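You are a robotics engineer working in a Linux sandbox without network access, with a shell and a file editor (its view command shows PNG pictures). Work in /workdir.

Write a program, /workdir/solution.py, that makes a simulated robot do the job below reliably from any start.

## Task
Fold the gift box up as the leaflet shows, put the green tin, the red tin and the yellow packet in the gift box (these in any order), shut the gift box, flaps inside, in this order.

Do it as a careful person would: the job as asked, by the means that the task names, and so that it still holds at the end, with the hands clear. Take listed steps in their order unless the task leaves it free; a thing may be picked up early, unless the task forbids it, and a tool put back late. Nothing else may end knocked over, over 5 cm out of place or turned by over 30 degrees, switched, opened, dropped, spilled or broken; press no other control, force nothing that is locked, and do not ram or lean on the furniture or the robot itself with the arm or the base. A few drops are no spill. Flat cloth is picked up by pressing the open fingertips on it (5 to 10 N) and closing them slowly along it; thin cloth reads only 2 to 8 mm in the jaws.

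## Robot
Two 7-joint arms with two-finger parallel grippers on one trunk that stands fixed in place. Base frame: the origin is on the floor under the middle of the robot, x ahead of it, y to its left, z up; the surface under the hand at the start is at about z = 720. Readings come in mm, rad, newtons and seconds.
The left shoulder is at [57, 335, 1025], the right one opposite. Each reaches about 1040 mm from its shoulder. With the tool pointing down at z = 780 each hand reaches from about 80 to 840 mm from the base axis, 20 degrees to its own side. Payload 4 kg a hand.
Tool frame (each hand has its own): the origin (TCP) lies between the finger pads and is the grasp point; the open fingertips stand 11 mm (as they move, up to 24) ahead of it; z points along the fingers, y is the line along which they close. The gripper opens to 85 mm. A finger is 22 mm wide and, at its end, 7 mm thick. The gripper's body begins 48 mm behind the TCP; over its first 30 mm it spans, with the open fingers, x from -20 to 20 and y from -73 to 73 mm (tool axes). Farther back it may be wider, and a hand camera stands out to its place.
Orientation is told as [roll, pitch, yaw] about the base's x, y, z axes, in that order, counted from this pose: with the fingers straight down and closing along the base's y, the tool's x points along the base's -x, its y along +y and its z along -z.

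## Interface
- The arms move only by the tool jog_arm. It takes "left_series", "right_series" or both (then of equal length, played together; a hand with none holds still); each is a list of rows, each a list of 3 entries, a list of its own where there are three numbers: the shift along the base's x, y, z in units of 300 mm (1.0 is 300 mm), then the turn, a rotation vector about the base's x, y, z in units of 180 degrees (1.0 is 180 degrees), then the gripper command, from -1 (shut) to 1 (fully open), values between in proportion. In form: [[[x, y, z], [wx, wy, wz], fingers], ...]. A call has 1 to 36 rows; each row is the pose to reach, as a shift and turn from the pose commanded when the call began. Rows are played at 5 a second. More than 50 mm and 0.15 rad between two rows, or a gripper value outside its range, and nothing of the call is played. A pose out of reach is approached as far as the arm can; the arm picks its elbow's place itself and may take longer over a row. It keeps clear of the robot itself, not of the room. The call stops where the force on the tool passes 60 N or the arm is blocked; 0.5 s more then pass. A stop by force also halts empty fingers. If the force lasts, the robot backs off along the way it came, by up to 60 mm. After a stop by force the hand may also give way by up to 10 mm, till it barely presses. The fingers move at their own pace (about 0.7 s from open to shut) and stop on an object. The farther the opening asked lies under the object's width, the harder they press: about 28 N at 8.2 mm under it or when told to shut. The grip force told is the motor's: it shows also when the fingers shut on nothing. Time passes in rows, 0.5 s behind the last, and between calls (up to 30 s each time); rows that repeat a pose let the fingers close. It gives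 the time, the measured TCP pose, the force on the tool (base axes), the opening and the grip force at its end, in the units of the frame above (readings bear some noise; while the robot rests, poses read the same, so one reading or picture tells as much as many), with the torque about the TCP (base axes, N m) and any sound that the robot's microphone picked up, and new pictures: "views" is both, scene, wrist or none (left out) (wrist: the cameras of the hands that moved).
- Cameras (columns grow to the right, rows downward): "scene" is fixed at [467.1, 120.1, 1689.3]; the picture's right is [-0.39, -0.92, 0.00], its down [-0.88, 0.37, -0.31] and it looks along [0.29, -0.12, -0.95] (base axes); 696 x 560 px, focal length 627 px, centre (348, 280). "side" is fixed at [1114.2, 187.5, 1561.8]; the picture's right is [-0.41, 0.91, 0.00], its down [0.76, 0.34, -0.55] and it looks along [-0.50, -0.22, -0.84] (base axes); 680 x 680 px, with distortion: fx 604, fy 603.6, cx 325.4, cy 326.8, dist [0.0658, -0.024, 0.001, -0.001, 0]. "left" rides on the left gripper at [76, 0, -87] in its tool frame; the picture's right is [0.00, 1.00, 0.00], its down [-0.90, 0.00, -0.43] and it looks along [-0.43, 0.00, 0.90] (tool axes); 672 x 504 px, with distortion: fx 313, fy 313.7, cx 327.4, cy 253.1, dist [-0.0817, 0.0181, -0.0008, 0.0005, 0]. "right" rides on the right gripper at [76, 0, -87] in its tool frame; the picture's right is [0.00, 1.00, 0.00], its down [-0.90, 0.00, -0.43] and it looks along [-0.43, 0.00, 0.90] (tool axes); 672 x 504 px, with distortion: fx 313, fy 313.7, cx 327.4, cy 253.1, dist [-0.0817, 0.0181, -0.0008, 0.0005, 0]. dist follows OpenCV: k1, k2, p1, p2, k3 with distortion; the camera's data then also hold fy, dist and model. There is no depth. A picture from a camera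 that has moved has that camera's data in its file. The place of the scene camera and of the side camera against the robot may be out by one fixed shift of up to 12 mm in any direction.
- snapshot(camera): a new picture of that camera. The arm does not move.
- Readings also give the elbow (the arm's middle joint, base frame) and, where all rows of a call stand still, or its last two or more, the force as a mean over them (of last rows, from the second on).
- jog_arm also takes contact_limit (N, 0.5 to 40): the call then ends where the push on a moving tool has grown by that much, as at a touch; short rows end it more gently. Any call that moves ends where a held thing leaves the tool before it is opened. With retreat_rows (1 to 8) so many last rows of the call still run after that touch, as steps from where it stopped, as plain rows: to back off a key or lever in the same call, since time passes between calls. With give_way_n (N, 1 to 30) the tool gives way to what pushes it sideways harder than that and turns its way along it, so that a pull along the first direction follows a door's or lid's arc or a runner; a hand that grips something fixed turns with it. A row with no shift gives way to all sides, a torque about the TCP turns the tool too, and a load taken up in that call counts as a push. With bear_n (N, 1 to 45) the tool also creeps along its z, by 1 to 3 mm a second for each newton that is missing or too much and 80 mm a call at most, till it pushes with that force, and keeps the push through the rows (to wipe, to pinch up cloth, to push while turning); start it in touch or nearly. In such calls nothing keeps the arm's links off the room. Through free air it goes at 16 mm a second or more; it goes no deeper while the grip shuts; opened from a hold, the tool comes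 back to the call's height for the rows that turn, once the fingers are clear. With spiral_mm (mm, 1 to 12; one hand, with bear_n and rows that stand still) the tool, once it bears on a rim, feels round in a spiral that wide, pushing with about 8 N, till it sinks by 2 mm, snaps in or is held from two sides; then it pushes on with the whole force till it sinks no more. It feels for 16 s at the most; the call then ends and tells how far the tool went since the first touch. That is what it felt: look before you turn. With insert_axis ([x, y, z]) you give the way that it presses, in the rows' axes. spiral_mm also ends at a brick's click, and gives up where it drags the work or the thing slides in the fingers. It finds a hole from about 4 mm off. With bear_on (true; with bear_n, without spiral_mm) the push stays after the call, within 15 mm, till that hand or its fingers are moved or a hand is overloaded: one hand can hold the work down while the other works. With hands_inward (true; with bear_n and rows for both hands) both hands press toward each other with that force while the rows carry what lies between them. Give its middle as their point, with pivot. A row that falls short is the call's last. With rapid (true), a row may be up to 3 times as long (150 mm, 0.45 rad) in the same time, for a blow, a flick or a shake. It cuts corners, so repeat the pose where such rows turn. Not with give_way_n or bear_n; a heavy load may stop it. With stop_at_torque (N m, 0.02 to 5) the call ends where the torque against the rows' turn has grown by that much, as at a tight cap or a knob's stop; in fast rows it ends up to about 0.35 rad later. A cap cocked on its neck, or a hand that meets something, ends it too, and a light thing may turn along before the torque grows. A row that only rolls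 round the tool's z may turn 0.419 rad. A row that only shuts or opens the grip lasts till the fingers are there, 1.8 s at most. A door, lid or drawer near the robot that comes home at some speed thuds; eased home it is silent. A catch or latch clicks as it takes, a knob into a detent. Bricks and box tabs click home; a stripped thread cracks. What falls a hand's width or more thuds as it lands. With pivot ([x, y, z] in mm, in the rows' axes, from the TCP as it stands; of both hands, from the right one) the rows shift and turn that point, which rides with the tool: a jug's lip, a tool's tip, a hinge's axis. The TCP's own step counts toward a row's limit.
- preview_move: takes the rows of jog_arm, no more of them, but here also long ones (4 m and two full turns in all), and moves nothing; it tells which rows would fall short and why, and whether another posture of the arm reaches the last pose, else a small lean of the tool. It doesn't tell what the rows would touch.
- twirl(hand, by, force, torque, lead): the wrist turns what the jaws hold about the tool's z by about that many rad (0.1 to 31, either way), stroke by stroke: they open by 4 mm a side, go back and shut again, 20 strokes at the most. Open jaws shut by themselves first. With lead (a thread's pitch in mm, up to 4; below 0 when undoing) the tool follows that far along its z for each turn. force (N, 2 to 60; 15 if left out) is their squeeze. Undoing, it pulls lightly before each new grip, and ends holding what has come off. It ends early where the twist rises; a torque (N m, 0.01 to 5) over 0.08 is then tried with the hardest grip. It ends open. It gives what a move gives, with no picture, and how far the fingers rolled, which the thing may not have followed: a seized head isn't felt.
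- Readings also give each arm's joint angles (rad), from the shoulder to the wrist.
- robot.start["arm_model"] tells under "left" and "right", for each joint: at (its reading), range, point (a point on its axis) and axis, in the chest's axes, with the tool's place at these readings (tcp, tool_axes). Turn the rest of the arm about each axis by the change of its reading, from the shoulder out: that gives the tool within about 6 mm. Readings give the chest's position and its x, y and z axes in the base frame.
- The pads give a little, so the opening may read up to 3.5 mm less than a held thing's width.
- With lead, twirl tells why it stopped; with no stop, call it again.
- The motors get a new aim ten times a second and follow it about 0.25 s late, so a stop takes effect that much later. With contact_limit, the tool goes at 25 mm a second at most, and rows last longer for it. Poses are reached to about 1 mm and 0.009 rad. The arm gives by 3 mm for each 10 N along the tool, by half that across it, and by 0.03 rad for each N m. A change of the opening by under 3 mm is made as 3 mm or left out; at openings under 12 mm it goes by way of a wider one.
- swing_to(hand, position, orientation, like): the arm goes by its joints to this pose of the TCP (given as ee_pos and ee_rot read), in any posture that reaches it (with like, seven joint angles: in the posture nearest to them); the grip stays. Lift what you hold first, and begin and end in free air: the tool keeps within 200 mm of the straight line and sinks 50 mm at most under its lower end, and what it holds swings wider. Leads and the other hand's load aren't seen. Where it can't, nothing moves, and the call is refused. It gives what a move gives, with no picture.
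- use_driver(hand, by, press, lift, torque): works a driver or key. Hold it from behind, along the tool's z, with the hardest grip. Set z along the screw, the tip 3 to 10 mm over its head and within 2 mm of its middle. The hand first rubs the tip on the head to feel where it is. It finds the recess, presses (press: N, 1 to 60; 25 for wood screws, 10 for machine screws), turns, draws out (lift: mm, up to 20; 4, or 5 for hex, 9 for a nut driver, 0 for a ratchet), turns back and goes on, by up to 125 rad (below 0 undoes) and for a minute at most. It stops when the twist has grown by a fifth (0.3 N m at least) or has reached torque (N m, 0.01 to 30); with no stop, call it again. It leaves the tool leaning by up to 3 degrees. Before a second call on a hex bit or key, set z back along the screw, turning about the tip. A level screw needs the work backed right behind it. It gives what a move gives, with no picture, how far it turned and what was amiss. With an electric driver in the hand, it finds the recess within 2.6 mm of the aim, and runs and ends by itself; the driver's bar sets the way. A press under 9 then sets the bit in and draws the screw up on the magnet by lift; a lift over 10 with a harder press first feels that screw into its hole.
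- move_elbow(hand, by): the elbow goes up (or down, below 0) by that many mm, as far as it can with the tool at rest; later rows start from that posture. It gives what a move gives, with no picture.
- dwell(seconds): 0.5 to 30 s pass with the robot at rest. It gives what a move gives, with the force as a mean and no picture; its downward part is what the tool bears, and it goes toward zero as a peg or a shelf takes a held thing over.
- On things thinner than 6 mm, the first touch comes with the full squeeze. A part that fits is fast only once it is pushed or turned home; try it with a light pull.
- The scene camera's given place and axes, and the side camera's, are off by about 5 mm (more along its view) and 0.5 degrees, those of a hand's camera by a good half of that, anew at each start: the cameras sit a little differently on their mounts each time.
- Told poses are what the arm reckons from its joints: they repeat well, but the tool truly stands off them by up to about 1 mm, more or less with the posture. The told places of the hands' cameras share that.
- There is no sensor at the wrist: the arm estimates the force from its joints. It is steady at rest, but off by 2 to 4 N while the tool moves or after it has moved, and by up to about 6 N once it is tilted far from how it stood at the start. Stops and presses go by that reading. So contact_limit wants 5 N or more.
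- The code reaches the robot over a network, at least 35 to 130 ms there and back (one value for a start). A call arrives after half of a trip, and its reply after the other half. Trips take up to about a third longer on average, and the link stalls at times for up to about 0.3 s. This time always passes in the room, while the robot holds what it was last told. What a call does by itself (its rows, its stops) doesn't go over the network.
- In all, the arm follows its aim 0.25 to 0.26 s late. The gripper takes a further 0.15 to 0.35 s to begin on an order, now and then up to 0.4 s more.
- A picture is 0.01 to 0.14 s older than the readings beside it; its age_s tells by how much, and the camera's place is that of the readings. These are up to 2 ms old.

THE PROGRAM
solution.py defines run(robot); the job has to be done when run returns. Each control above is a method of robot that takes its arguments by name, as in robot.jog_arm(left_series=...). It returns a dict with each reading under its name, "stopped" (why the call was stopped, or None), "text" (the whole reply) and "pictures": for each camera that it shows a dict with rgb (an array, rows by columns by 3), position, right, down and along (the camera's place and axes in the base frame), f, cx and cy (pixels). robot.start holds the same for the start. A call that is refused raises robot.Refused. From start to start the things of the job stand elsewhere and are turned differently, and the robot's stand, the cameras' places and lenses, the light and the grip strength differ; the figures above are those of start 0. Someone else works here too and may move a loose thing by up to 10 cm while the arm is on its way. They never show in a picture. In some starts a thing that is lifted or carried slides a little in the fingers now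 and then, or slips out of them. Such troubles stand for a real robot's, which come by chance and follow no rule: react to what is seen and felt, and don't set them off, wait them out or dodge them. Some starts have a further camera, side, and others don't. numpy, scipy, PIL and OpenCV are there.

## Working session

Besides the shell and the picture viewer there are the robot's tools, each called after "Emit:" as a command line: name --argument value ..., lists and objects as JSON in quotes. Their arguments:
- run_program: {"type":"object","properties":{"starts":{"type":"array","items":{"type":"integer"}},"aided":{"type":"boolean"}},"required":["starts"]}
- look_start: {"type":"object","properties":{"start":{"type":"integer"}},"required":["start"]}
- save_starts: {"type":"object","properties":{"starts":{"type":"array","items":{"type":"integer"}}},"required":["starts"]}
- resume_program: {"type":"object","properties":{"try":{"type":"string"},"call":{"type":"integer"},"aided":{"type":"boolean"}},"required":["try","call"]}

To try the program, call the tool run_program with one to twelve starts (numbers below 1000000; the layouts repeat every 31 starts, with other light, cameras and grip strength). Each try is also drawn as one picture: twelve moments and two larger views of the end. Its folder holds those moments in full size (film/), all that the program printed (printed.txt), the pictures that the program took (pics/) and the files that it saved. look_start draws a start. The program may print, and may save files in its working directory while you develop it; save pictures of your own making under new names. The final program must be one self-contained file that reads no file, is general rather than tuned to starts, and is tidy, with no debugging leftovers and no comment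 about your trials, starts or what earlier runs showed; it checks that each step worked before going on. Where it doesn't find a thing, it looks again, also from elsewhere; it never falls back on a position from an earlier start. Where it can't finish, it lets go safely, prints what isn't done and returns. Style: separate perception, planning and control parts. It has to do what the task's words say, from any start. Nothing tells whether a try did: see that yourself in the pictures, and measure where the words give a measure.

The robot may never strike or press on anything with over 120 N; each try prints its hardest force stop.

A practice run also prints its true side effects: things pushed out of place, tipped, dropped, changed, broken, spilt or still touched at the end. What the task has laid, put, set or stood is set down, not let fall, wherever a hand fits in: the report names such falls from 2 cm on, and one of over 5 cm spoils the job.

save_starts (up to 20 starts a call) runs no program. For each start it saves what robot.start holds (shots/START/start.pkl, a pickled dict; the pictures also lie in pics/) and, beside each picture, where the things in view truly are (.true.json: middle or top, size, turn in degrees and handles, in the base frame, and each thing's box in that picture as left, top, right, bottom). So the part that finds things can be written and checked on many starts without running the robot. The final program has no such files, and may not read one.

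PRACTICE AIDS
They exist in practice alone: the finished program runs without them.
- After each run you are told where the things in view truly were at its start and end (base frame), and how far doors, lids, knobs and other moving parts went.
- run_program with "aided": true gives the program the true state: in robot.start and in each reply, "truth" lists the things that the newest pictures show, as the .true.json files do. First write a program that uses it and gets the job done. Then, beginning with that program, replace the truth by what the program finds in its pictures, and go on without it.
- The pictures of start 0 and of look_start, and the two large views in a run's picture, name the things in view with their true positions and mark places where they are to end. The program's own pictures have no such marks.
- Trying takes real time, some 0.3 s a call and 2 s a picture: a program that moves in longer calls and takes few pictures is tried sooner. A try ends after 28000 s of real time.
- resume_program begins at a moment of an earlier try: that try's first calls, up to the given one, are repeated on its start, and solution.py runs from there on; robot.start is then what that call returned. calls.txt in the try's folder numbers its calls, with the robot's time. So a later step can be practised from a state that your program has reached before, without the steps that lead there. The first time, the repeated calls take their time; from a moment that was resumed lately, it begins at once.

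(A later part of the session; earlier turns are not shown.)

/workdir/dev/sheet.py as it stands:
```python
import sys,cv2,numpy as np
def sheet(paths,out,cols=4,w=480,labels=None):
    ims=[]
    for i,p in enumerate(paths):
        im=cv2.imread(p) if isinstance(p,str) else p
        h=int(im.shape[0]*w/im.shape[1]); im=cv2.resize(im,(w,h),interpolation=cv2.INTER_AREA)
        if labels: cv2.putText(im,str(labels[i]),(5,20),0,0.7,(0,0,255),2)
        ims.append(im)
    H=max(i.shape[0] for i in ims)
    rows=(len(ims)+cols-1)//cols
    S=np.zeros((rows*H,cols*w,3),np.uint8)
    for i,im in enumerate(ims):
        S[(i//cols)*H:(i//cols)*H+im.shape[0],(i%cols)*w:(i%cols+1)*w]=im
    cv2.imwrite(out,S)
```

```bash
cd /workdir; sed -n 1455,2042p final.py
```

```text
# ----------------------------------------------------------------------------
# Control
# ----------------------------------------------------------------------------
class Hands:
    """Moves the two hands through poses given as (position, rotation, opening)."""

    def __init__(self, robot):
        self.robot = robot
        self.reading = robot.start
        self.arms = {hand: Arm(robot.start, hand) for hand in HANDS}
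        self.aim = {hand: (*self.measured(hand), round(self.opening(hand))) for hand in HANDS}

    def measured(self, hand):
        return measured_pose(self.reading, hand)

    def force(self, hand):
        return vec(*self.reading[hand + "_contact_force"])

    def opening(self, hand):
        return self.reading[hand + "_width"]

    def call(self, control, **arguments):
        try:
            self.reading = control(**arguments)
        except self.robot.Refused as refusal:
            raise Trouble(str(refusal)) from refusal

    def rows(self, hand, poses, step, spin):
        rows = [self.aim[hand]]
        for goal in poses:
            need = max(np.linalg.norm(goal[0] - rows[-1][0]) / step,
                       np.linalg.norm(rotvec(goal[1] @ rows[-1][1].T)) / spin)
            rows += straight(rows[-1], goal, int(np.ceil(max(need, 1) - 1e-6)))
        return rows[1:]

    def play(self, rows, **limits):
        """One call. Returns how many rows were played, and what ended the call early, if anything."""
        series = {}
        for hand, part in rows.items():
            position, rot, _ = self.aim[hand]
            series[hand + "_series"] = [[((p - position) / 300).tolist(), (rotvec(r @ rot.T) / np.pi).tolist(),
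                                         float(np.clip(w / 42.5 - 1, -1, 1))] for p, r, w in part]
        self.call(self.robot.jog_arm, **series, **limits)
        reason = self.reading["stopped"] or next((line for line in self.reading["text"].splitlines()
                                                  if "short by" in line), None)
        last = re.search(r"row (\d+)", reason or "")
        played = int(last.group(1)) if last else len(part)
        self.aim.update({hand: part[played - 1] for hand, part in rows.items()})
        if reason:
            for hand in HANDS if self.reading["stopped"] else rows:
                self.aim[hand] = (*self.measured(hand), self.aim[hand][2])
        return played, reason

    def move(self, paths, step=40.0, spin=0.13, may_stop=False, **limits):
        """Plays one path a hand. Returns whether they were played to their end.

        Card that slips between the fingers, or a pose that is missed by little, does not end the paths.
        """
        setbacks, still = 0, {hand: self.aim[hand] for hand in HANDS if hand not in paths}
        while True:
            rows = {hand: self.rows(hand, poses, step, spin) for hand, poses in paths.items()}
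            total = max(map(len, rows.values()))
            size = min(total, 36, int(3.0 / spin))
            played, reason = self.play({hand: (r + r[-1:] * total)[:size] for hand, r in rows.items()}, **limits)
            if reason:
                setbacks += 1
                short = re.search(r"short by ([\d.]+) mm and ([\d.]+) rad", reason)
                slight = "left the tool" in reason or short and float(short[1]) < 4 and float(short[2]) < 0.15
                if may_stop and not short:
                    return False
                if not slight or setbacks > 12:
                    raise Trouble(reason)
                for hand, aim in still.items():
                    self.restore(hand, aim)
            if played >= total:
                return True
            paths = {hand: r[played:] or r[-1:] for hand, r in rows.items()}

    def restore(self, hand, aim):
        """A stop leaves both hands slack. This makes one push as it did before."""
        for _ in range(4):
            if np.linalg.norm(self.aim[hand][0] - aim[0]) > 1:
                self.play({hand: self.rows(hand, [aim], 10, 0.1)})

    def near(self, hand, goal):
        """Comes down to a little above a pose, and gives the fingers time to open."""
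        self.move({hand: [raised(goal, 70)] * 3})

    def feel_down(self, hand, goal):
        """Goes the last of the way slowly, and gives up if the fingers meet anything."""
        self.move({hand: [goal]}, step=10, contact_limit=15)

    def press(self, hand, goal, newtons, rest):
        """Goes down to a pose that lies in the work, then corrects it till the hand pushes straight down that hard."""
        self.move({hand: [goal]}, step=6)
        for _ in range(3):
            missing = newtons * UP - (self.force(hand) - rest)
            if np.linalg.norm(missing) < 5:
                break
            position = self.measured(hand)[0]
            give = position - self.aim[hand][0] + np.clip(0.6 * missing, -10, 10)
            give *= min(1.0, 29 / np.linalg.norm(give))
            self.move({hand: [(position - give, *goal[1:])]}, step=6)

    def wait(self, seconds):
        self.call(self.robot.dwell, seconds=seconds)

    def rise(self, hand):
        if self.aim[hand][0][2] < TRAVEL - 1:
            self.move({hand: [above(hand, self.aim[hand])]})

    def swing(self, hand, position, rot):
        """Goes by the joints to a pose, into a posture that suits it."""
        orientation = Rotation.from_matrix(rot @ TOOL_DOWN).as_euler("xyz")
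        self.call(self.robot.swing_to, hand=hand, position=position.tolist(), orientation=orientation.tolist(),
                  like=self.arms[hand].posture(position, rot).tolist())
        if self.reading["stopped"]:
            self.aim[hand] = (*self.measured(hand), self.aim[hand][2])
            raise Trouble(self.reading["stopped"])
        self.aim[hand] = (position, rot, self.aim[hand][2])

    def straight_way(self, hand, goal):
        """The joint angles in which a straight move to goal would end, or None if that way isn't free."""
        arm, joints = self.arms[hand], vec(*self.reading[hand + "_joint angles"])
        body = balls(other(hand), self.aim[other(hand)])
        for step in self.rows(hand, [goal], 50, 0.25):
            joints, miss = arm.solve(*step[:2], joints, 0)
            if miss > 1 or abs(arm.strain(joints)).max() > 0.97 or clearance(balls(hand, step), body) < 25:
                return None
        return joints

    def hover(self, hand, goal, height=TRAVEL):
        """Rises, travels and stops above a pose."""
        self.rise(hand)
        goal = above(hand, goal, height)
        joints = self.straight_way(hand, goal)
        if joints is not None and abs(joints - self.arms[hand].posture(*goal[:2])).max() < 0.5:
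            self.move({hand: [goal]})
            return
        try:
            self.swing(hand, *goal[:2])
        except Trouble:
            self.park(hand)
            self.swing(hand, *goal[:2])
        self.aim[hand] = goal

    def park(self, hand):
        self.rise(hand)
        goal = parked(hand, self.aim[hand])
        if np.linalg.norm(goal[0] - self.aim[hand][0]) < 10:
            return
        if self.straight_way(hand, goal) is None:
            self.swing(hand, *easy_turn(hand, self.arms[hand], goal)[:2])
        else:
            self.move({hand: [goal]})

    def withdraw(self, hand, wider):
        """Comes off whatever the hand touches, wherever it stands."""
        position, rot = self.measured(hand)
        width = min(self.opening(hand) + wider, 85)
        if position[2] < TRAVEL - 20:
            self.move({hand: [(position, rot, width)] * 4 + [(position - 30 * rot[:, 2] + 30 * UP, rot, width)]},
                      step=15)
        self.park(hand)


class Lookout:
    """Takes the hands' cameras to where they see what is wanted."""

    def __init__(self, hands, eyes):
        self.hands, self.eyes = hands, eyes
        self.sightings = []

    @property
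    def box(self):
        return self.eyes.known

    def look_from(self, poses):
        hands = self.hands
        poses = {hand: easy_turn(hand, hands.arms[hand], goal) for hand, goal in poses.items()}
        for hand in sorted(poses, key=lambda hand: hands.aim[hand][0][2]):
            if clearance(balls(hand, poses[hand]), balls(other(hand), hands.aim[other(hand)])) < 50:
                hands.park(other(hand))
            hands.hover(hand, poses[hand], OVERVIEW)
        hands.move({hand: [goal] for hand, goal in poses.items()})
        return self.eyes.views()

    def survey(self):
        """Finds the flat blank and the items, and calibrates the cameras."""
        for _ in range(4):
            rough, first = self.eyes.blank(), self.eyes.views()
            looks = [first] + [self.look_from(viewpoints(rough, side)) for side in (-1, 1)]
            if self.eyes.calibrate(rough, looks):
                return [self.item(name, sum(looks, [])) for name in Item.SIZES]
            for hand in HANDS:
                self.hands.park(hand)
        raise Trouble("the blank is not to be seen")

    def expect(self, place):
        """The box is next looked for at this place."""
        self.eyes.known = self.box.placed(place.x, place.y, place.yaw)

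    def inspect(self, creases=()):
        """Looks the box over with both hands free, from further corners if that leaves doubt."""
        earlier = []
        for side in (1, -1, 1, -1, 1):
            aimed = self.box
            views = self.look_from(viewpoints(aimed, side))
            sure, centred = self.eyes.read_box(earlier + views, creases), self.box.near(aimed, 40, 15)
            if sure and centred:
                return self.box
            earlier = views if centred and not earlier else []
        raise Trouble("the box is not clearly seen")

    def confirm(self):
        """Looks again before a hand comes down."""
        if not self.eyes.unmoved():
            raise Trouble("the box has been moved")

    def item(self, name, views=None):
        """Finds an item. If it is not in view, the hands look where it was last, then all over the table."""
        spots = [item.position for item in self.sightings if item.name == name][-1:]
        spots += [vec(self.eyes.edge + x, y, TABLE) for y in (250, 0, -300) for x in (100, 280)]
        item = self.eyes.item(name, views)
        while not item and spots:
            spot = spots.pop(0)
            hand = HANDS[int(spot[1] < -150)]
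            self.hands.park(other(hand))
            item = self.eyes.item(name, self.look_from({hand: viewpoint(hand, spot, -X)}))
        if not item:
            raise Trouble(f"the {name} is not to be seen")
        self.sightings.append(item)
        return item


class Folder:
    """The hand movements that fold the box. Each begins and ends with both hands free."""

    def __init__(self, hands, lookout):
        self.hands, self.lookout = hands, lookout
        self.holder = None
        self.tried = []

    def hold(self, hand, touch, newtons=34):
        """Presses the card straight down with shut fingers."""
        self.hands.hover(hand, touch)
        self.lookout.confirm()
        self.holder = hand
        self.hands.near(hand, touch)
        self.hands.feel_down(hand, raised(touch, 8))
        self.hands.press(hand, raised(touch, -0.45 * newtons), newtons, self.hands.force(hand))

    def let_go(self):
        """The working hand goes out of the way, then the holding one lifts off."""
        hands, hand = self.hands, self.holder
        hands.park(other(hand))
        now = (*hands.measured(hand), hands.aim[hand][2])
        hands.move({hand: [raised(now, 2), raised(now, 12), raised(now, 70)]})
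        self.holder = None
        hands.rise(hand)

    def back_off(self):
        """Takes both hands away after a mishap, the working one first."""
        holder, self.holder = self.holder, None
        for hand in 2 * sorted(HANDS, key=lambda hand: hand == holder):
            try:
                self.hands.withdraw(hand, 0 if hand == holder else 20)
            except Trouble:
                pass

    def come_down(self, hand, entry):
        self.hands.hover(hand, entry)
        self.lookout.confirm()
        self.hands.near(hand, entry)
        self.hands.feel_down(hand, entry)

    def pick_edge(self, hand, plan):
        """Takes a flat edge up on a finger, pushing it hard enough to keep it there. Returns the way on.

        A finger that has ridden over the edge feels no push. It then comes in again, lower.
        """
        if plan.found() > 16:
            return plan.arc(max(plan.found() - 15, plan.first()), plan.angle)
        hands = self.hands
        for sink in (0.3 * UP, 1.4 * UP, 2.4 * UP):
            hands.move({hand: shifted(plan.approach(), -sink)}, step=4)
            rest = hands.force(hand)
            hands.move({hand: shifted([plan.at_edge(plan.PRELOAD, plan.ON_TABLE)], -sink)}, step=4)
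            inward = plan.PRELOAD + np.clip(0.5 * (12 - (hands.force(hand) - rest) @ plan.out), -2, 6)
            hands.move({hand: shifted(plan.hand_over(inward), -sink)})
            push = (hands.force(hand) - rest) @ plan.out
            if push > 3.5:
                inward += np.clip(0.5 * (9 - push), 0, 4)
                return shifted(plan.bend(), (plan.PRELOAD - inward) * plan.out - sink)
            hands.move({hand: plan.retreat(inward)}, step=8)
        raise Trouble("the finger rides over the edge")

    def choose(self, plans, spots):
        box = self.lookout.box
        return share_work(self.hands.arms, plans(box), [box.floor(*spot) for spot in spots], self.tried)

    def take_places(self, plans, spots):
        """One hand holds the box at one of the spots. Returns the other hand and the plan which it is set to begin."""
        _, rank, hand, touch = self.choose(plans, spots)
        if touch is None:
            raise Trouble("there is no way to hold the box while folding it")
        plan = plans(self.lookout.box)[rank]
        self.hands.park(hand)
        self.hold(other(hand), touch)
        self.tried.append(rank)
        self.come_down(hand, plan.entry())
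        return hand, plan

    def fold(self, plans, spots, seconds=12):
        """Bends a crease, keeps it bent for some seconds so that it sets, and lets it spring back."""
        hands = self.hands
        hand, plan = self.take_places(plans, spots)
        hands.move({hand: self.pick_edge(hand, plan) if isinstance(plan, Raising) else plan.bend()}, spin=0.08)
        hands.wait(seconds)
        hands.move({hand: plan.release()})
        self.let_go()

    def draw_nearer(self, x):
        """Pushes the flat blank toward the robot till its base is at x."""
        hands, hand, box = self.hands, "right", self.lookout.box
        distance = (x - box.x) / box.way(1, 0)[0]
        for lean, camera in product((10, 20, 30), (1, -1)):
            plan = Drawing(box, camera, lean)
            if distance > 15 and within_reach(hand, hands.arms[hand], plan.push(distance)):
                hands.park(other(hand))
                self.come_down(hand, plan.entry())
                hands.move({hand: plan.push(distance)}, step=10)
                self.lookout.expect(Box(*box.floor(distance, 0)[:2], box.yaw))
                self.lookout.inspect()
                return

    def fold_side(self, name, nearest=None):
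        """If the blank lies too far off for a firm hold, it is first drawn nearer, up to x = nearest."""
        def plans(box):
            return [Raising(box, name, 156, offset, pitch) for pitch in (20, 5, -5) for offset in (0, -35, 35)]

        sign = 1 if name.startswith("near") else -1
        spots = [(u * sign, v) for u in (-15, -45) for v in (0, -40, 40)]
        if nearest and self.choose(plans, spots)[0] < 35:
            self.draw_nearer(nearest)
        self.fold(plans, spots)

    def fold_ear(self, name):
        u = -30 if name.startswith("near") else 30
        spots = [(u, 0), (u, -40)] if "back" in name else [(u, 30), (u, -10), (1.6 * u, -40)]
        self.fold(lambda box: [Tucking(box, name, camera, lean) for lean in (0, 10, 20) for camera in (1, -1)],
                  spots, 10)

    def curl_front(self):
        """The front wall is held down meanwhile, or else its crease might give in place of the top one."""
        self.fold(lambda box: [Curling(box, pitch, camera) for pitch in (20, 30) for camera in (1, -1)], [(0, -88)], 8)

    def lift_front(self):
        self.fold(lambda box: [Lifting(box, camera, lean) for lean in (0, 15, 30) for camera in (1, -1)], [(0, 35)], 5)

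    def roll_front(self):
        """Rolls the inner wall over and presses its tabs home."""
        hands = self.hands
        hand, plan = self.take_places(lambda box: [Rolling(box, lean) for lean in (15, 30)], [(0, 35)])
        rest = hands.force(hand)
        hands.move({hand: plan.bend()}, spin=0.08)
        for height in (5, 10):
            if hands.opening(hand) > 12:
                hands.move({hand: [plan.astride(height, 0)] * 3})
        if hands.opening(hand) > 20:
            raise Trouble("the inner wall does not come down")
        hands.move({hand: plan.lean_over()}, spin=0.08)
        hands.press(hand, plan.pressed(-12), 32, rest)
        hands.move({hand: plan.release()})
        self.let_go()

    def fold_wing(self, name):
        u = -25 if name.startswith("near") else 25
        self.fold(lambda box: [Raising(box, name, 168, 0, pitch) for pitch in (20, 5, -5)],
                  [(u, 205), (1.8 * u, 190), (1.8 * u, 160)])

    def fold_flap(self):
        self.fold(lambda box: [Raising(box, "flap", 100, 0, pitch) for pitch in (20, 5, -5)],
                  [(0, 170), (0, 150)])

    def erect_back(self):
        self.fold(lambda box: [Erecting(box)], [(0, 0), (0, -20)], 6)

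    def slide(self, hand, wall, goal, camera_side):
        hands, plan = self.hands, Sliding(self.lookout.box, wall, goal, camera_side)
        hands.park(other(hand))
        self.come_down(hand, plan.entry())
        hands.move({hand: plan.grasp()})
        if not 1 < hands.opening(hand) < 15:
            raise Trouble("the wall is not in the fingers")
        hands.move({hand: plan.carry()}, step=20)
        hands.move({hand: plan.release()})
        self.lookout.expect(goal)

    def shut(self):
        hands, plan = self.hands, Shutting(self.lookout.box)
        hands.park("right")
        self.hold("left", plan.on_wall(), 20)
        hands.hover("right", plan.entry())
        self.lookout.confirm()
        hands.move({"right": plan.bring_over()}, spin=0.08)
        hands.move({"left": plan.to_flap(hands.measured("left"))})
        self.holder = None
        for stage in plan.tuck():
            hands.move(stage)
        hands.move({"left": plan.off_flap()})
        hands.move(plan.press_home(), step=20)
        hands.wait(10)
        hands.move({"right": plan.right_off()})
        hands.move({"left": plan.left_off()}, step=10)


class Packer:
    """The left hand's movements that fill the box."""

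    HAND = "left"

    def __init__(self, hands, lookout):
        self.hands, self.lookout = hands, lookout
        self.shifts = dict.fromkeys(SLOTS, 0)

    def choose(self, item):
        """The next move for an item. None once it lies in the box, in its slot or as near to it as it can be got."""
        box, arm = self.lookout.box, self.hands.arms[self.HAND]
        inside = box.holds(item.position)
        if inside and (np.linalg.norm(box.local(item.position)[:2] - SLOTS[item.name]) < 8
                       or self.shifts[item.name] > 3):
            return None
        others = [seen for name in SLOTS if name != item.name for seen in [self.lookout.eyes.item(name)] if seen]
        for plan in moves_for(item, box, self.HAND):
            if fits_between(others, plan.entry()) and within_reach(self.HAND, arm, plan.outline()):
                return plan
        if not inside:
            raise Trouble(f"the {item.name} is out of reach")
        return None

    def packed(self, name):
        item = self.lookout.item(name)
        inside = self.lookout.box.holds(item.position)
        self.shifts[name] += inside
        return inside and self.choose(item) is None

    def holding(self, item):
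        return abs(self.hands.opening(self.HAND) - item.width) < 6

    def set_down(self, plan, part):
        """Lowers the item till it rests on the floor or on another item, and only then lets go."""
        hands, hand = self.hands, self.HAND
        hands.move({hand: plan.lower(part)}, step=12, may_stop=True, contact_limit=15)
        height = hands.measured(hand)[0][2] - plan.at(part, 0, 0)[0][2]
        if height > Item.HEIGHT + 7:
            raise Trouble(f"the {plan.item.name} does not come down")
        hands.move({hand: plan.release(part, max(height, 0))})

    def carry(self, plan):
        """An item that cannot be set down in the box is put back."""
        hands, hand = self.hands, self.HAND
        hands.move({hand: plan.grasp()})
        if not self.holding(plan.item):
            raise Trouble(f"the {plan.item.name} is not in the fingers")
        try:
            if not hands.move({hand: plan.carry()}, step=25, may_stop=True) or not self.holding(plan.item):
                raise Trouble(f"the {plan.item.name} was not carried to the box")
            self.lookout.confirm()
            self.set_down(plan, 1)
        except Trouble:
            if self.holding(plan.item):
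                hands.move({hand: [above(hand, hands.aim[hand], plan.at(0, plan.LIFT, 0)[0][2])]})
                self.set_down(plan, 0)
            raise

    def nudge(self, plan):
        self.hands.move({self.HAND: plan.push()}, step=8)
        self.hands.move({self.HAND: plan.release()})

    def checked(self, plan):
        """The plan, corrected by a new look at its item."""
        new = self.choose(self.lookout.eyes.item(plan.item.name) or plan.item)
        if type(new) is not type(plan) or np.linalg.norm(new.entry()[0] - plan.entry()[0]) > 20:
            raise Trouble(f"the {plan.item.name} is not where it was")
        return new

    def advance(self, name):
        """One move that takes an item toward its place."""
        hands, hand = self.hands, self.HAND
        plan = self.choose(self.lookout.item(name))
        if not plan:
            return
        hands.park(other(hand))
        hands.hover(hand, plan.entry())
        plan = self.checked(plan)
        hands.near(hand, plan.entry())
        plan = self.checked(plan)
        hands.move({hand: [raised(plan.entry(), 62)]})
        hands.feel_down(hand, plan.entry())
        (self.carry if isinstance(plan, Carrying) else self.nudge)(plan)


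class Job:
    """The steps of the job in their order, each with its check."""

    def __init__(self, robot):
        self.hands = Hands(robot)
        self.lookout = Lookout(self.hands, Eyes(robot, self.hands))
        self.folder, self.packer = Folder(self.hands, self.lookout), Packer(self.hands, self.lookout)
        self.place = self.slide = None

    def stages(self):
        return [("fold the side walls", self.fold_sides), ("fold the front wall", self.fold_front),
                ("fold the lid", self.fold_lid), ("put the items in", self.fill), ("shut the box", self.shut)]

    def achieve(self, what, action, done, creases=()):
        """Repeats an action till it is seen to have worked. A box that has strayed is first slid back."""
        self.folder.tried = []
        for attempt in range(6 if creases else 9):
            try:
                if self.place and not self.lookout.box.near(self.place, *((8, 3) if attempt and creases else (25, 6))):
                    self.slide(self.place)
                    self.lookout.inspect()
                action()
            except Trouble as trouble:
                print(f"While trying to {what}: {trouble}")
                self.folder.back_off()
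            if done(self.lookout.inspect(creases)):
                return
        raise Trouble(f"could not {what}")

    def bend(self, name, least, action, *also):
        self.achieve(f"fold the {name}", lambda: action(name), lambda box: box.angles[name] > least, (name, *also))

    def move_box(self, place, hand, wall, camera_side):
        self.place, self.slide = None, lambda goal: self.folder.slide(hand, wall, goal, camera_side)
        self.achieve("slide the box", lambda: self.slide(place), lambda box: box.near(place, 15, 5))
        self.place = place

    def fold_sides(self):
        items = self.lookout.survey()
        place = work_places(self.lookout.eyes.edge, items)[0]
        self.bend("near side", 80, lambda name: self.folder.fold_side(name, place.x), "near back ear", "near front ear")
        self.move_box(place, "right", "near side", Y)
        self.bend("far side", 80, self.folder.fold_side, "far back ear", "far front ear")
        for name in ("near back ear", "far back ear", "far front ear", "near front ear"):
            self.bend(name, 72, self.folder.fold_ear)

    def fold_front(self):
        for what, action, done in (
                ("raise the inner wall", self.folder.curl_front,
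                 lambda box: box.angles["top"] + box.angles["inner"] > 40),
                ("raise the front wall", self.folder.lift_front, lambda box: box.angles["front"] > 16),
                ("lock the front wall", self.folder.roll_front, lambda box: box.angles["front"] > 80)):
            self.achieve(what, action, done, ("front", "top"))

    def fold_lid(self):
        for name in Item.SIZES:
            self.lookout.item(name)
        self.move_box(work_places(self.lookout.eyes.edge, self.lookout.sightings)[1], "left", "front", -X)
        for name in ("near wing", "far wing"):
            self.bend(name, 85, self.folder.fold_wing)
        self.achieve("fold the flap", self.folder.fold_flap, lambda box: box.angles["flap"] > 42, ("flap",))
        self.achieve("raise the lid", self.folder.erect_back, lambda box: box.angles["back"] > 22, ("back",))

    def fill(self):
        for name in Item.SIZES:
            self.achieve(f"put the {name} in", lambda: self.packer.advance(name), lambda box: self.packer.packed(name))

    def shut(self):
        self.achieve("shut the lid", self.folder.shut,
                     lambda box: box.angles["back"] + box.angles["lid"] > 170, ("back", "lid"))


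def run(robot):
    job = Job(robot)
    stages = job.stages()
    try:
        while stages:
            stages[0][1]()
            stages.pop(0)
    except Exception as trouble:
        print(f"Stopped: {trouble}. Not done: {', '.join(name for name, _ in stages)}.")
    finally:
        job.folder.back_off()
```

```bash
cd /workdir; sed -n 346,386p final.py; cat dev/rec.py; cat dev/watch.py; cat dev/t_gl.py; cat dev/t_gl2.py; ls runs | tail -30
```

```text
    def contrast(self, view, names):
        """How well the picture bears out the edges of some panels, also where card lies behind them."""
        chosen = np.flatnonzero(np.isin(RIM_PANEL, names))
        chosen = chosen[self.in_sight(self.points[chosen], view.position)]
        pixels, normals = view.across(self.points[chosen], self.tangents[chosen])
        length = 6 * np.linalg.norm(view.project(self.points[chosen] + self.tangents[chosen]) - pixels, axis=1)
        probes = pixels[:, None] + np.linspace(-3, 3, 5)[:, None] * normals[:, None]
        trusted = np.maximum(sample(view.plain, probes), sample(view.card, probes) > 0.7).min(axis=1)
        trusted *= sample(view.card, probes).max(axis=1) > 0.5
        return (length * trusted) @ (rise(np.ptp(sample(view.light, probes), axis=1), 0.05, 0.25) - 0.5)


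class Outline:
    """The points of a guess that lie on its silhouette in one view, and how many mm off the card's edge is seen."""

    def __init__(self, figure, view, reach):
        self.view = view
        self.scale = (figure.points.mean(axis=0) - view.position) @ view.axes[2] / view.focal[0]
        reach = max(round(reach / self.scale), 3)
        mask = view.cover(figure.solids).astype(np.float32)
        pixels, normals = view.across(figure.points, figure.tangents)
        thick = ((view.project(figure.points + HALF * figure.normals) - pixels) * normals).sum(axis=1)
        index, sign = np.tile(np.arange(len(pixels)), 2), np.repeat((1, -1), len(pixels))
        normals, face = sign[:, None] * normals[index], HALF * sign * np.sign(thick[index])
        pixels = pixels[index] + abs(thick[index, None]) * normals

        def along(steps):
            return pixels[:, None] + np.asarray(steps)[:, None] * normals[:, None]

        keep = ((sample(mask, along((2.0, 4.5, 7.0)), 1.0).max(axis=1) < 0.5)
                & (sample(view.plain, along((-3.0, 3.0))).min(axis=1) > 0.5))
        self.index, self.face, self.normals = index[keep], face[keep, None], normals[keep]
        steps = np.arange(-reach - 1.5, reach + 1.6, 0.5)
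        probes = along(steps)[keep]
        card = sample(view.card, probes)
        drop = (card[:, :-6] - card[:, 6:]) * sample(view.plain, probes)[:, 6:]
        best = (drop - 0.2 * abs(steps[3:-3]) / reach).argmax(axis=1)
        weights = np.maximum(drop - 0.2, 0) * (abs(np.arange(drop.shape[1]) - best[:, None]) <= 4)
        self.found = drop.max(axis=1) > 0.4
        self.targets = (pixels[keep] * self.normals).sum(axis=1) + weights @ steps[3:-3] / (weights.sum(axis=1) + 1e-9)

import sys,glob,pickle,os,functools; sys.path.insert(0,'/workdir'); sys.path.insert(0,'/workdir/dev')
import numpy as np, cv2; cv2.setNumThreads(1)
from final import *
from harness import NAMES,SH
from sheet import sheet
np.set_printoptions(suppress=True,precision=1)
def tb(t):
    b=t.get('gift box')
    return b and Box(b['centre'][0],b['centre'][1],b['yaw'],{v:t['gift box '+k]['now'] for k,v in NAMES.items() if 'gift box '+k in t})
class Rec:
    def __init__(s,run):
        s.run=run if '/' in run else 'runs/'+run.replace('_','_start'); S=pickle.load(open(s.run+'/record.pkl','rb')); s.L=S['looks']; s.E=S['events']
        s.files=sorted((f for f in glob.glob(s.run+'/pics/*.png') if not os.path.basename(f).startswith('000_')),key=lambda f:int(os.path.basename(f).split('_')[0]))
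    def views(s,e,cams=None):
        out=[]
        for i in e['looks']:
            L=s.L[i]; a=arm_balls(L['reading'])
            for c,p in L['pics'].items():
                if cams and c not in cams: continue
                f=s.files[p['ordinal']-1]; assert f.endswith(c+'.png'),(f,c)
                rgb=cv2.imread(f)[...,::-1].copy(); v=View(c,dict(p,rgb=rgb),e['errors'][c],a); v.raw=rgb; v.file=f; out.append(v)
        return out
    def truth(s,e): return s.L[e['looks'][-1]]['truth']
    def titem(s,e,n=None):
        n=n or e['name']; t=s.truth(e).get(n); return t and Item(n,vec(*t['centre'][:2],t['foot_top_z'][0]),t['yaw'])
def draw(v,box,reach=7):
    im=cv2.cvtColor((np.clip(v.light-3,0,2.5)*70).astype(np.uint8),cv2.COLOR_GRAY2BGR).astype(np.float32)
    im[...,2]+=v.card*80; im[...,0]+=(1-v.free)*70; im=np.clip(im,0,255).astype(np.uint8)
    F=Figure(box)
    if v.faces(F.points):
        o=Outline(F,v,reach); px=v.project(F.points[o.index]+o.face*F.normals[o.index]); good=o.found.copy(); good[o.found]=abs(o.misses(F))<3.5
        for p in v.project(F.points[F.in_sight(F.points,v.position)]): cv2.circle(im,tuple(np.round(p).astype(int)),0,(255,255,255),-1)
        for p,f in zip(px,good): cv2.circle(im,tuple(np.round(p).astype(int)),1,(0,255,0) if f else (255,0,255),-1)
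    return im
def cut(v,im,pts,k=0.7,size=300):
    p=v.project(pts); m=(p.min(0)+p.max(0))/2; r=int(min(np.ptp(p,axis=0).max()*k,400))
    return cv2.resize(cv2.getRectSubPix(np.ascontiguousarray(im),(2*r,2*r),tuple(map(float,m))),(size,size))
def showitem(R,i,k=1.6):
    e=R.E[i]; T=R.titem(e) or Item(e['name'],Box(*e['after']).floor(0,0),0); ims=[]
    for v in R.views(e):
        if not v.faces(solid_of(T)): continue
        c=colour_of(v,e['name'])[1]; g=cv2.cvtColor((np.clip(v.light-3,0,2.5)*70).astype(np.uint8),cv2.COLOR_GRAY2BGR); g[...,2]=np.maximum(g[...,2],c*255)
        ims.append(np.vstack([cut(v,v.raw[...,::-1],solid_of(T),k),cut(v,g,solid_of(T),k)]))
    return ims
def showbox(R,i,size=420):
    e=R.E[i]; b=Box(*e['after']); P=Figure(b).points
    return [np.vstack([cut(v,v.raw[...,::-1],P,.6,size),cut(v,draw(v,b),P,.6,size)]) for v in R.views(e) if v.faces(P)]
if __name__=='__main__':
    ims=[]
    for a in sys.argv[1:]:
        r,i=a.split(':'); R=Rec(r); i=int(i); ims+=showitem(R,i) if R.E[i]['kind']=='item' else showbox(R,i)
    sheet(ims,'dev/a.png',min(len(ims),6),min(ims[0].shape[1],1500//min(len(ims),6)))
"""Runs final.py unchanged while logging its estimates (and the truth, when aided)."""
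import sys,pickle,time,traceback; sys.path.insert(0,'/workdir'); sys.path.insert(0,'/workdir/dev')
import numpy as np, final, harness
from final import *
from harness import Spy,NAMES,SH
def logp(*a):
    with open('log.txt','a') as o: o.write('# '+' '.join(map(str,a))+'\n')
harness.print=logp
def tb(t):
    b=t.get('gift box')
    return b and Box(b['centre'][0],b['centre'][1],b['yaw'],{v:t['gift box '+k]['now'] for k,v in NAMES.items() if 'gift box '+k in t})
def pk(b): return b and (b.x,b.y,b.yaw,dict(b.angles))
def ang(b,n): return b.angles[n]+(b.angles['inner'] if n=='top' else 0)
def install(robot,side=None):
    spy=Spy(robot); S=dict(shots=0,looks=[],events=[],what='survey')
    if side is None: side=int(abs(robot.start['left_ee_pos'][0])*10)%3==0
    if not side and 'side' in spy.start['pictures']:
        spy.start=dict(spy.start,pictures={k:v for k,v in spy.start['pictures'].items() if k!='side'})
    def save(): pickle.dump(S,open('record.pkl','wb'))
    class Cam:
        start=spy.start
        def snapshot(s,camera):
            r=spy.snapshot(camera=camera); S['shots']+=1
            S['looks'][-1]['pics'][camera]=dict({k:v for k,v in r['pictures'][camera].items() if k!='rgb'},ordinal=S['shots']); return r
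    O={k:getattr(Eyes,k) for k in ('views','blank','calibrate','read_box','unmoved','item')}
    def views(s,*aa):
        if s.seen_at is s.hands.reading: return s.pictures
        s.robot=Cam(); spy.fresh=set(); L=dict(pics={},reading={k:v for k,v in s.hands.reading.items() if k not in('pictures','truth')}); S['looks'].append(L)
        V=O['views'](s,*aa); L.update(truth=dict(spy.truth),fresh=set(spy.fresh),call=spy.n)
        for v in V: v.look=len(S['looks'])-1
        return V
    def ev(s,kind,V,before,**k): S['events'].append(dict(kind=kind,what=S['what'],looks=sorted({v.look for v in V}),before=pk(before),after=pk(s.known),errors=dict(s.errors),edge=s.edge,**k)); save()
    def err(b):
        T=tb(spy.truth)
        return f'{b.x:.0f},{b.y:.0f},{b.yaw%360:.0f}'+(f' err {b.x-T.x:.1f},{b.y-T.y:.1f},{wrap(b.yaw-T.yaw):.1f}' if T else '')
    def calibrate(s,rough,looks):
        ok=O['calibrate'](s,rough,looks); ev(s,'calibrate',sum(looks,[]),rough,ok=ok); logp('CAL',ok,list(s.errors),err(s.known or rough),'edge',s.edge)
        if not ok: print('calibration failed')
        return ok
    def read_box(s,V,creases):
        b=s.known; ok=O['read_box'](s,V,creases); ev(s,'read',V,b,creases=creases,ok=ok); T=tb(spy.truth)
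        logp(f"READ e{len(S['events'])-1} [{spy.n}]",S['what'],ok,err(s.known),' '.join(f"{SH[n]}={ang(s.known,n):.0f}"+(f"/{ang(T,n):.0f}" if T else '') for n in creases))
        return ok
    def unmoved(s):
        ok=O['unmoved'](s); ev(s,'glance',s.views(),s.known,ok=ok); logp(f"GLANCE e{len(S['events'])-1}",ok,err(s.known)); return ok
    def item(s,name,views=None):
        it=O['item'](s,name,views); ev(s,'item',views or s.views(),s.known,name=name,ok=bool(it)); t=spy.truth.get(name)
        logp(f"ITEM e{len(S['events'])-1}",name,it and np.round(it.position),it and np.round(s.known.local(it.position)[:2]),*(['err',np.round(it.position-vec(*t['centre'][:2],t['foot_top_z'][0]),1)] if it and t else [])); return it
    for k in O:
        if k!='blank': setattr(Eyes,k,locals()[k])
    A=Job.achieve
    def achieve(s,what,action,done,creases=()):
        S['what']=what; n=[0]
        def act(): n[0]+=1; logp('TRY',what,n[0],f'[{spy.n}]'); action()
        A(s,what,act,done,creases)
        if n[0]>(2 if 'tin' in what else 1): print(f'{what} x{n[0]} [{spy.n}]')
    Job.achieve=achieve
    def pr(*a): print(f'[{spy.n}]',*[str(x)[:150] for x in a]); logp(*a)
    final.print=pr
    return spy
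def run(robot):
    spy=install(robot)
    try: final.run(spy)
    except Exception: print(traceback.format_exc()[-700:])
    print('cams',len(spy.start['pictures']))
import sys; sys.path[:0]=['/workdir','/workdir/dev']
from rec import *
R=Rec('063_90425')
print({k:np.round(v,2).tolist() for k,v in R.E[0]['errors'].items()})
for i,e in enumerate(R.E):
    if e['kind']=='glance' and (not e['ok'] or i<20):
        b=Box(*e['before']); V=facing(R.views(e),b); s=settle(b,V)
        print(i,e['ok'],np.round([s.x-b.x,s.y-b.y,s.yaw-b.yaw],1),np.round(support(s,V),2),[(v.name,np.round(support(s,[v]),2).tolist()) for v in V])
import sys; sys.path[:0]=['/workdir','/workdir/dev']
from rec import *
R=Rec('063_90425'); e=R.E[59]
b=Box(*e['before']); V=facing(R.views(e),b)
print('known',{SH[k]:round(v) for k,v in b.angles.items() if k!='base'})
print('unsettled',support(b,V),[(v.name,np.round(support(b,[v]),2).tolist()) for v in V])
for r in ((18,),(18,10),(18,10,6),(18,10,6,6),(10,6,6),(6,6)):
    s=settle(b,V,(),r); print(r,np.round([s.x-b.x,s.y-b.y,s.yaw-b.yaw],1),np.round(support(s,V),3),{SH[k]:round(v-b.angles[k]) for k,v in s.angles.items() if k!='base' and abs(v-b.angles[k])>2})
s=settle(b,V); P=Figure(b).points
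ims=[cut(v,im,P,.6,500) for v in V if v.name!='right' for im in (v.raw[...,::-1],draw(v,b),draw(v,s))]
sheet(ims,'dev/a.png',3,500)
060_start753800
060_start808052
060_start853941
060_start855113
061_start156341
061_start332041
061_start404159
061_start52159
061_start547449
061_start664315
061_start76681
061_start837360
061_start965930
061_start98725
062_start186013
062_start221212
062_start310001
062_start374564
062_start41196
062_start443609
062_start518563
062_start595099
062_start62024
062_start713005
062_start90425
062_start927204
063_start90425
064_start90425
065_start90425
066_start90425
```

```bash
cd /workdir; sed -n 1070,1455p final.py
```

```text
        return [self.box.folded({self.name: a}) for a in (45, 90, 135)]


class Rolling:
    """Poses that scoop the front wall up with one finger, then pinch the inner wall down against it.

    The tabs drag over the floor to their slots. That takes the whole grip, so the inner finger goes
    down past the wall's free edge and pushes on the edge itself.
    """

    ALONG = -12.0
    DOUBLED = 9.6
    PALM_LEAN = 52.0

    def __init__(self, box, lean):
        self.box, self.lean = box, lean
        self.side = box.way(-1, 0)

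    def shape(self, front, roll):
        inner = min(roll, 80 + roll / 18)
        return self.box.folded({"front": front, "top": roll - inner, "inner": inner})

    def between(self, outer, inner, lean=0.0):
        """The pose with one fingertip at each of two points."""
        ahead = np.cross(unit(inner - outer), self.box.way(1, 0))
        rot = np.column_stack([self.side, np.cross(ahead, self.side), ahead])
        return pose((inner + outer) / 2, turn(rot[:, 1], lean) @ rot, np.linalg.norm(inner - outer))

    def on_front(self, front, height=33.0):
        return self.shape(front, 0).point("front", self.ALONG, -76.5 - height, -HALF)

    def scoop(self, outer, width=84.0):
        return self.between(outer, outer + width * (cosd(56) * self.box.way(0, 1) + sind(56) * UP))

    def pinch(self, roll):
        """The inner finger stays near the free edge, where it has the most leverage."""
        inner = self.shape(90, roll).point("inner", self.ALONG, -136.3 - np.interp(roll, (70, 85), (33, 41)), -HALF)
        outer = self.on_front(90, min(33, inner[2] - TABLE - HALF))
        return raised(self.between(outer, inner, self.lean * ramp(roll, 90, 130)), -5 * ramp(roll, 80, 110))

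    def astride(self, height, width, lean=None):
        """The outer finger flat on the front wall, and the fingers' lowest corners at a height over the box's floor."""
        lean = self.lean if lean is None else lean
        outer = self.on_front(90, HALF + height + PAD * sind(lean))
        return *self.between(outer, outer + self.box.way(0, max(width, self.DOUBLED)), lean)[:2], width

    def pressed(self, height, width=0.0):
        """The hand lies so far over that its palm bears on the wall's top."""
        return self.astride(height, width, self.PALM_LEAN)

    def low(self):
        return self.scoop(self.box.point("base", self.ALONG, -76.5 - 58, 12))

    def entry(self):
        position, rot, width = self.low()
        return position - 35 * rot[:, 2], rot, width

    def bend(self):
        return ([self.low()] + [self.scoop(self.on_front(front)) for front in range(30, 91, 10)]
                + [self.scoop(self.on_front(90), width) for width in (75, 65, 58, 58)]
                + [self.pinch(roll) for roll in range(70, 141, 5)]
                + [self.astride(height, 39) for height in (12, 8, 4, 0, -2)]
                + [self.astride(-1, width) for width in (35, 31, 26, 21, 15, 0, 0, 0, 0)])

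    def lean_over(self):
        return [self.astride(0, 0, lean) for lean in np.linspace(self.lean, self.PALM_LEAN, 12)]

    def release(self):
        return [self.pressed(8, 11)] + [self.pressed(14, 30)] * 3 + [self.pressed(75, 30)]

    def outline(self):
        return [self.entry(), self.scoop(self.on_front(90)), self.pinch(125), self.astride(0, 46), self.pressed(5)]

    def shapes(self):
        return [self.shape(90, roll) for roll in (75, 135)]


def on_face(box, name, depth, rot, width):
    """The pose in which the fingertips bear on a panel's outer face, so far from its crease."""
    origin, way, normal = box.crease(name)
    return pose(origin + depth * way - (HALF + PAD * abs(rot[:, 0] @ normal)) * normal, rot, width)


class Erecting:
    """Poses that lift the lid by its overhanging flap till the back wall stands."""

    def __init__(self, box):
        self.box = box
        self.out = box.way(0, 1)
        self.rot = tool(self.out, 35)

    def shape(self, back):
        give = ramp(back, 0, 12)
        return self.box.folded({"back": back, "lid": 9 * give, "flap": self.box.angles["flap"] + 8 * give})

    def at(self, back, gap=0.0):
        position, rot, width = on_face(self.shape(back), "flap", 18, self.rot, 40)
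        return position + gap * self.out, rot, width

    def entry(self):
        return self.at(0, 35)

    def bend(self):
        return [self.at(0, 5), self.at(0, -2)] + [self.at(back) for back in (2, 4, 7, 10, *range(15, 91, 5))]

    def release(self):
        return [self.at(back) for back in range(85, 34, -10)] + [self.at(35, 60)]

    def outline(self):
        return [self.entry(), self.at(45), self.at(90), self.at(35, 60)]

    def shapes(self):
        return [self.shape(back) for back in (45, 90)]


class Shutting:
    """Poses that shut the lid. The right hand brings it over and backs the box; the left one tucks the flap in."""

    FLAP = 27.0                         # how far from its crease the flap is pushed

    def __init__(self, box):
        self.box = box
        self.front = tool(box.way(0, -1), 25)

    def shape(self, lid, flap=None):
        return self.box.folded({"back": 90, "lid": lid, "flap": flap or self.box.angles["flap"]})

    def behind(self, upper, lower):
        """The right hand with one fingertip at each of two points."""
        side = self.box.way(-1, 0)
        ahead = np.cross(unit(lower - upper), self.box.way(1, 0))
        rot = np.column_stack([side, np.cross(ahead, side), ahead])
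        return pose((upper + lower) / 2, rot, np.linalg.norm(upper - lower))

    def under(self, back, depth, width, gap=0.0):
        """The upper finger alone on the lid, which is still in line with the back wall."""
        upper = (self.box.folded({"back": back, "lid": 0}).point("lid", 0, 129.5 + depth, -HALF - 7)
                 + gap * self.box.way(0, 1))
        return self.behind(upper, upper + width * (sind(25) * self.box.way(0, 1) - cosd(25) * UP))

    def astride(self, lid):
        """One finger on the lid and one behind the back wall."""
        shape = self.shape(lid)
        upper = shape.point("lid", 0, 129.5 + 48, -HALF)
        lower = shape.point("back", 0, 76.5 + 35, -HALF - 14 * (1 - ramp(lid, 5, 40)))
        return self.behind(upper, lower)

    def on_wall(self):
        """The left hand's fingertips on the front wall's top."""
        return pose(self.box.point("base", 0, -71, 58), self.front, 0, (-PAD, 0))

    def on_flap(self, lid, flap, gap=0.0):
        position, rot, width = on_face(self.shape(lid, flap), "flap", self.FLAP, self.front, 0)
        return position - gap * rot[:, 2], rot, width

    def on_lid(self, lid, gap=0.0):
        return raised(on_face(self.shape(lid), "lid", 118, self.front, 0), gap)

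    def entry(self):
        return self.under(self.box.angles["back"] - 3, 125, 12, 70)

    def bring_over(self):
        return ([self.entry()]
                + [self.under(back, np.interp(back, (40, 90), (125, 70)), np.interp(back, (50, 90), (12, 50)))
                   for back in np.linspace(self.box.angles["back"], 90, 12)]
                + [self.astride(lid) for lid in (*range(10, 51, 5), 50)])

    def to_flap(self, now):
        position, rot = now
        flap = self.box.angles["flap"]
        return ([(position + 2 * UP, rot, 0)] + [(position - back * rot[:, 2], rot, 0) for back in (20, 85)]
                + [self.on_flap(48, flap, 35), self.on_flap(48, flap, 5)])

    def tuck(self):
        return [{"left": [self.on_flap(lid, flap)] * 3, "right": [self.astride(lid)] * 3}
                for lid, flap in ((50, 72), (53, 90), (57, 108), (62, 122), (67, 124), (72, 120), (78, 112))]

    def off_flap(self):
        return [self.on_flap(78, 100), self.on_flap(78, 85), self.on_flap(78, 85, 60)]

    def press_home(self):
        return {"left": [self.on_lid(78, 25)] + [self.on_lid(lid) for lid in (78, 85, 91, 91)],
                "right": [self.astride(lid) for lid in (78, 78, 78, 78, 82, 87, 87)]}

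    def right_off(self):
        position, rot, width = self.astride(87)
        return [(position - back * rot[:, 2], rot, width + 15) for back in (15, 80)]

    def left_off(self):
        return [self.on_lid(88), self.on_lid(84), self.on_lid(80, 80)]


class Sliding:
    """Poses that pinch a standing wall and slide the box to a goal. It first goes away from the items' board."""

    def __init__(self, box, wall, goal, camera_side):
        self.wall, self.camera_side = wall, camera_side
        self.stages = [box.placed(box.x + k * (goal.x - box.x),
                                  box.y + (k if goal.y > box.y else min(1, 2 * k)) * (goal.y - box.y),
                                  box.yaw + k * wrap(goal.yaw - box.yaw)) for k in np.linspace(0, 1, 11)]

    def pinch(self, box, width):
        origin, up, normal = box.crease(self.wall)
        side = np.cross(normal, up) * np.sign(np.cross(normal, up) @ self.camera_side)
        return pose(origin + 26 * up, np.column_stack([side, np.cross(-up, side), -up]), width)

    def entry(self):
        return self.pinch(self.stages[0], 50)

    def grasp(self):
        return [self.pinch(self.stages[0], width) for width in (35, 20, 8, 0, 0, 0, 0)]

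    def carry(self):
        return [self.pinch(stage, 0) for stage in self.stages]

    def release(self):
        poses = [self.pinch(self.stages[-1], width) for width in (0, 20, 30, 30, 30)]
        return poses + [raised(poses[-1], 60)]


SLOTS = {"green tin": (-43, 39), "red tin": (-43, -23), "yellow packet": (30, 2)}
LANDING = (5, 2)                        # a tin is set down where the fingers have room, then pushed to its slot


class Carrying:
    """Poses that take an item by its sides and set it down on the box's floor."""

    LIFT = 72.0

    def __init__(self, item, box, spot, side, lean):
        self.item, self.box = item, box
        bite = (3 + PAD * sind(lean)) * UP
        self.tips = item.position + bite, box.floor(*spot) + bite
        self.rots = tool(side, -lean), tool(box.way(-1, 0), -lean)

    def at(self, part, height, slack):
        """The pose at this part of the way, with the fingers so much wider than the item."""
        rot = Rotation.from_rotvec(part * rotvec(self.rots[1] @ self.rots[0].T)).as_matrix() @ self.rots[0]
        tip = self.tips[0] + part * (self.tips[1] - self.tips[0]) + height * UP
        return pose(tip, rot, self.item.width + max(slack, 0))[0], rot, self.item.width + slack

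    def entry(self):
        return self.at(0, 0, 22)

    def grasp(self):
        return [self.at(0, 0, slack) for slack in (10, 0, -10, -10, -10, -10)]

    def carry(self):
        return [self.at(0, 15, -10)] + [self.at(part, self.LIFT, -10) for part in np.linspace(0, 1, 7)]

    def lower(self, part):
        return [self.at(part, height, -10) for height in (self.LIFT, 40, 15, 5, -0.5, -0.5)]

    def release(self, part, height):
        return [self.at(part, height, 9)] * 4 + [self.at(part, height + 25, 9), self.at(part, self.LIFT, 9)]

    def outline(self):
        return [self.entry(), *self.carry(), self.at(1, 0, 9)]


class Nudging:
    """Poses that push an item along with two fingers."""

    def __init__(self, item, goal, side, lean):
        self.item, self.goal = item, vec(*goal[:2], item.position[2])
        self.way = unit(self.goal - item.position)
        self.rot = tool(side * self.way, side * lean)
        self.width = 20.0 if item.round else 36.0
        self.behind = item.reach(self.way) - 2 * item.round + PAD + 14 * np.tan(np.radians(max(lean, 0)))
        self.bite = 3 + PAD * abs(sind(lean))

    def at(self, position, gap=0.0, height=0.0):
        return pose(position - (self.behind + gap) * self.way + (self.bite + height) * UP, self.rot, self.width)

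    def entry(self):
        return self.at(self.item.position, 7)

    def push(self):
        return [self.at(self.goal)] * 2

    def release(self):
        return [self.at(self.goal, 5), self.at(self.goal, 5, 70)]

    def outline(self):
        return [self.entry(), self.at(self.goal)]


def fits_inside(box, hand_pose):
    """Whether both fingers find room between the box's walls."""
    position, rot, width = hand_pose
    return all((abs(box.local(position + side * (width / 2 + 13) * rot[:, 1])[:2]) < (72, 60)).all()
               for side in (1, -1))


def fits_between(items, hand_pose):
    """Whether both fingers come down clear of these items."""
    position, rot, width = hand_pose
    corners = [position + rot @ vec(x, side * (width / 2 + y), tip_ahead(width) - z)
               for x, side, y, z in product((-PAD, 0, PAD), (1, -1), (0, 13), (0, 15))]
    return all(item.gap(corner) > 2 for item in items for corner in corners)


def moves_for(item, box, hand):
    """The moves that would take an item toward its place in the box, the best first."""
    slot, offset = SLOTS[item.name], (SHOULDER[hand] - item.position) * vec(1, 1, 0)
    if item.round:
        spot, way = LANDING, unit(offset)
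        grips = [(turn(UP, angle) @ -way, lean)
                 for angle in (0, 25, -25, 50, -50, 75, -75, 90) for lean in range(0, 31, 5)]
    else:
        spot, way = slot, np.cross(UP, item.long) * np.sign(np.cross(UP, item.long) @ offset)
        grips = [(side, lean) for lean in range(0, 31, 5) for side in (item.long, -item.long)]
    carries = (Carrying(item, box, spot, *grip) for grip in grips)
    if box.holds(item.position):
        nudges = (Nudging(item, box.floor(*slot), 1, -lean) for lean in range(0, 26, 5) if item.round)
        return (plan for plan in chain(nudges, carries) if fits_inside(box, plan.entry()))
    nearer = item.position + way * max(np.linalg.norm(offset) - 670, 25) / max(way @ unit(offset), 0.7)
    draws, card = (Nudging(item, nearer, -1, lean) for lean in range(10, 51, 5)), card_balls(box)
    return (plan for plan in chain(carries, draws) if clearance(balls(hand, plan.entry()), card) > 0)


def work_places(edge, items):
    """Where the box is folded, and where it is filled and shut: near the table's edge, clear of the items' board."""
    row = max((a.position - b.position for a in items for b in items), key=np.linalg.norm)
    nearest = min(item.position[1] for item in items)
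    board = nearest - 50 * abs(unit(row)).sum()
    x = max(edge + 90, 482)
    return Box(x, min(-220, board - 238), 180), Box(x, min(-70, board - 100, nearest - 165), 180)


def within_reach(hand, arm, poses):
    """Whether one posture of the arm serves for all the poses."""
    if max(stretch(hand, p) for p in poses) > REACH + 10:
        return False
    joints = arm.posture(*poses[0][:2])
    for position, rot, _ in poses:
        joints, miss = arm.solve(position, rot, joints, 0)
        if miss > 1 or abs(arm.strain(joints)).max() > 0.96:
            return False
    return True


def easy_turn(hand, arm, hand_pose):
    """The pose, turned a little if the wrist's roll would be at its limit."""
    position, rot, width = hand_pose
    options = [(position, turn(UP, angle) @ rot, width) for angle in (0, 20, -20)]
    return next((option for option in options if within_reach(hand, arm, [option])), hand_pose)


def viewpoint(hand, spot, camera_side):
    return above(hand, (spot, tool(camera_side), 85.0), OVERVIEW)


def viewpoints(box, side):
    """Poses from which the hands' cameras see the box from two opposite corners."""
    box = box.placed(box.x, box.y, 180 + np.clip(wrap(box.yaw - 180), -40, 40))
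    return {"left": viewpoint("left", box.floor(0, -130), box.way(side, 0)),
            "right": viewpoint("right", box.floor(0, 200), box.way(-side, 0))}


def share_work(arms, plans, spots, tried):
    """Picks the plan, the hand for it and the other hand's hold that leave the most room.

    tried are the ranks of plans that have failed; others are preferred to them.
    Returns the choice's merit, the plan's rank, the working hand and the holding pose.
    """
    best, holds = (-np.inf, None, None, None), {}
    for (rank, plan), hand in product(enumerate(plans), HANDS):
        costs = [1.5 * rank + 8 * tried.count(rank) + 2 * order
                 + (0.3 * plan.lever(spot) if isinstance(plan, Raising) else 0)
                 for order, spot in enumerate(spots)]
        work = plan.outline()
        work = [above(hand, work[0]), *work, above(hand, work[-1])]
        if best[0] > 48 - min(costs) or not all(within_reach(hand, arms[hand], path)
                                                for path in (work, work[:2] + plan.bend())):
            continue
        work += [p for end in (work[0], work[-1]) for p in straight(end, parked(hand, end), 6)[:4]]
        worker, card = joined([balls(hand, p) for p in work]), joined([card_balls(box) for box in plan.shapes()])
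        for order, cost in enumerate(costs):
            if best[0] < 48 - cost:
                if (hand, order) not in holds:
                    holds[hand, order] = Holds(other(hand), arms[other(hand)], spots[order])
                merit, touch = holds[hand, order].best(worker, card)
                best = max(best, (merit - cost, rank, hand, touch), key=lambda choice: choice[0])
    return best
```

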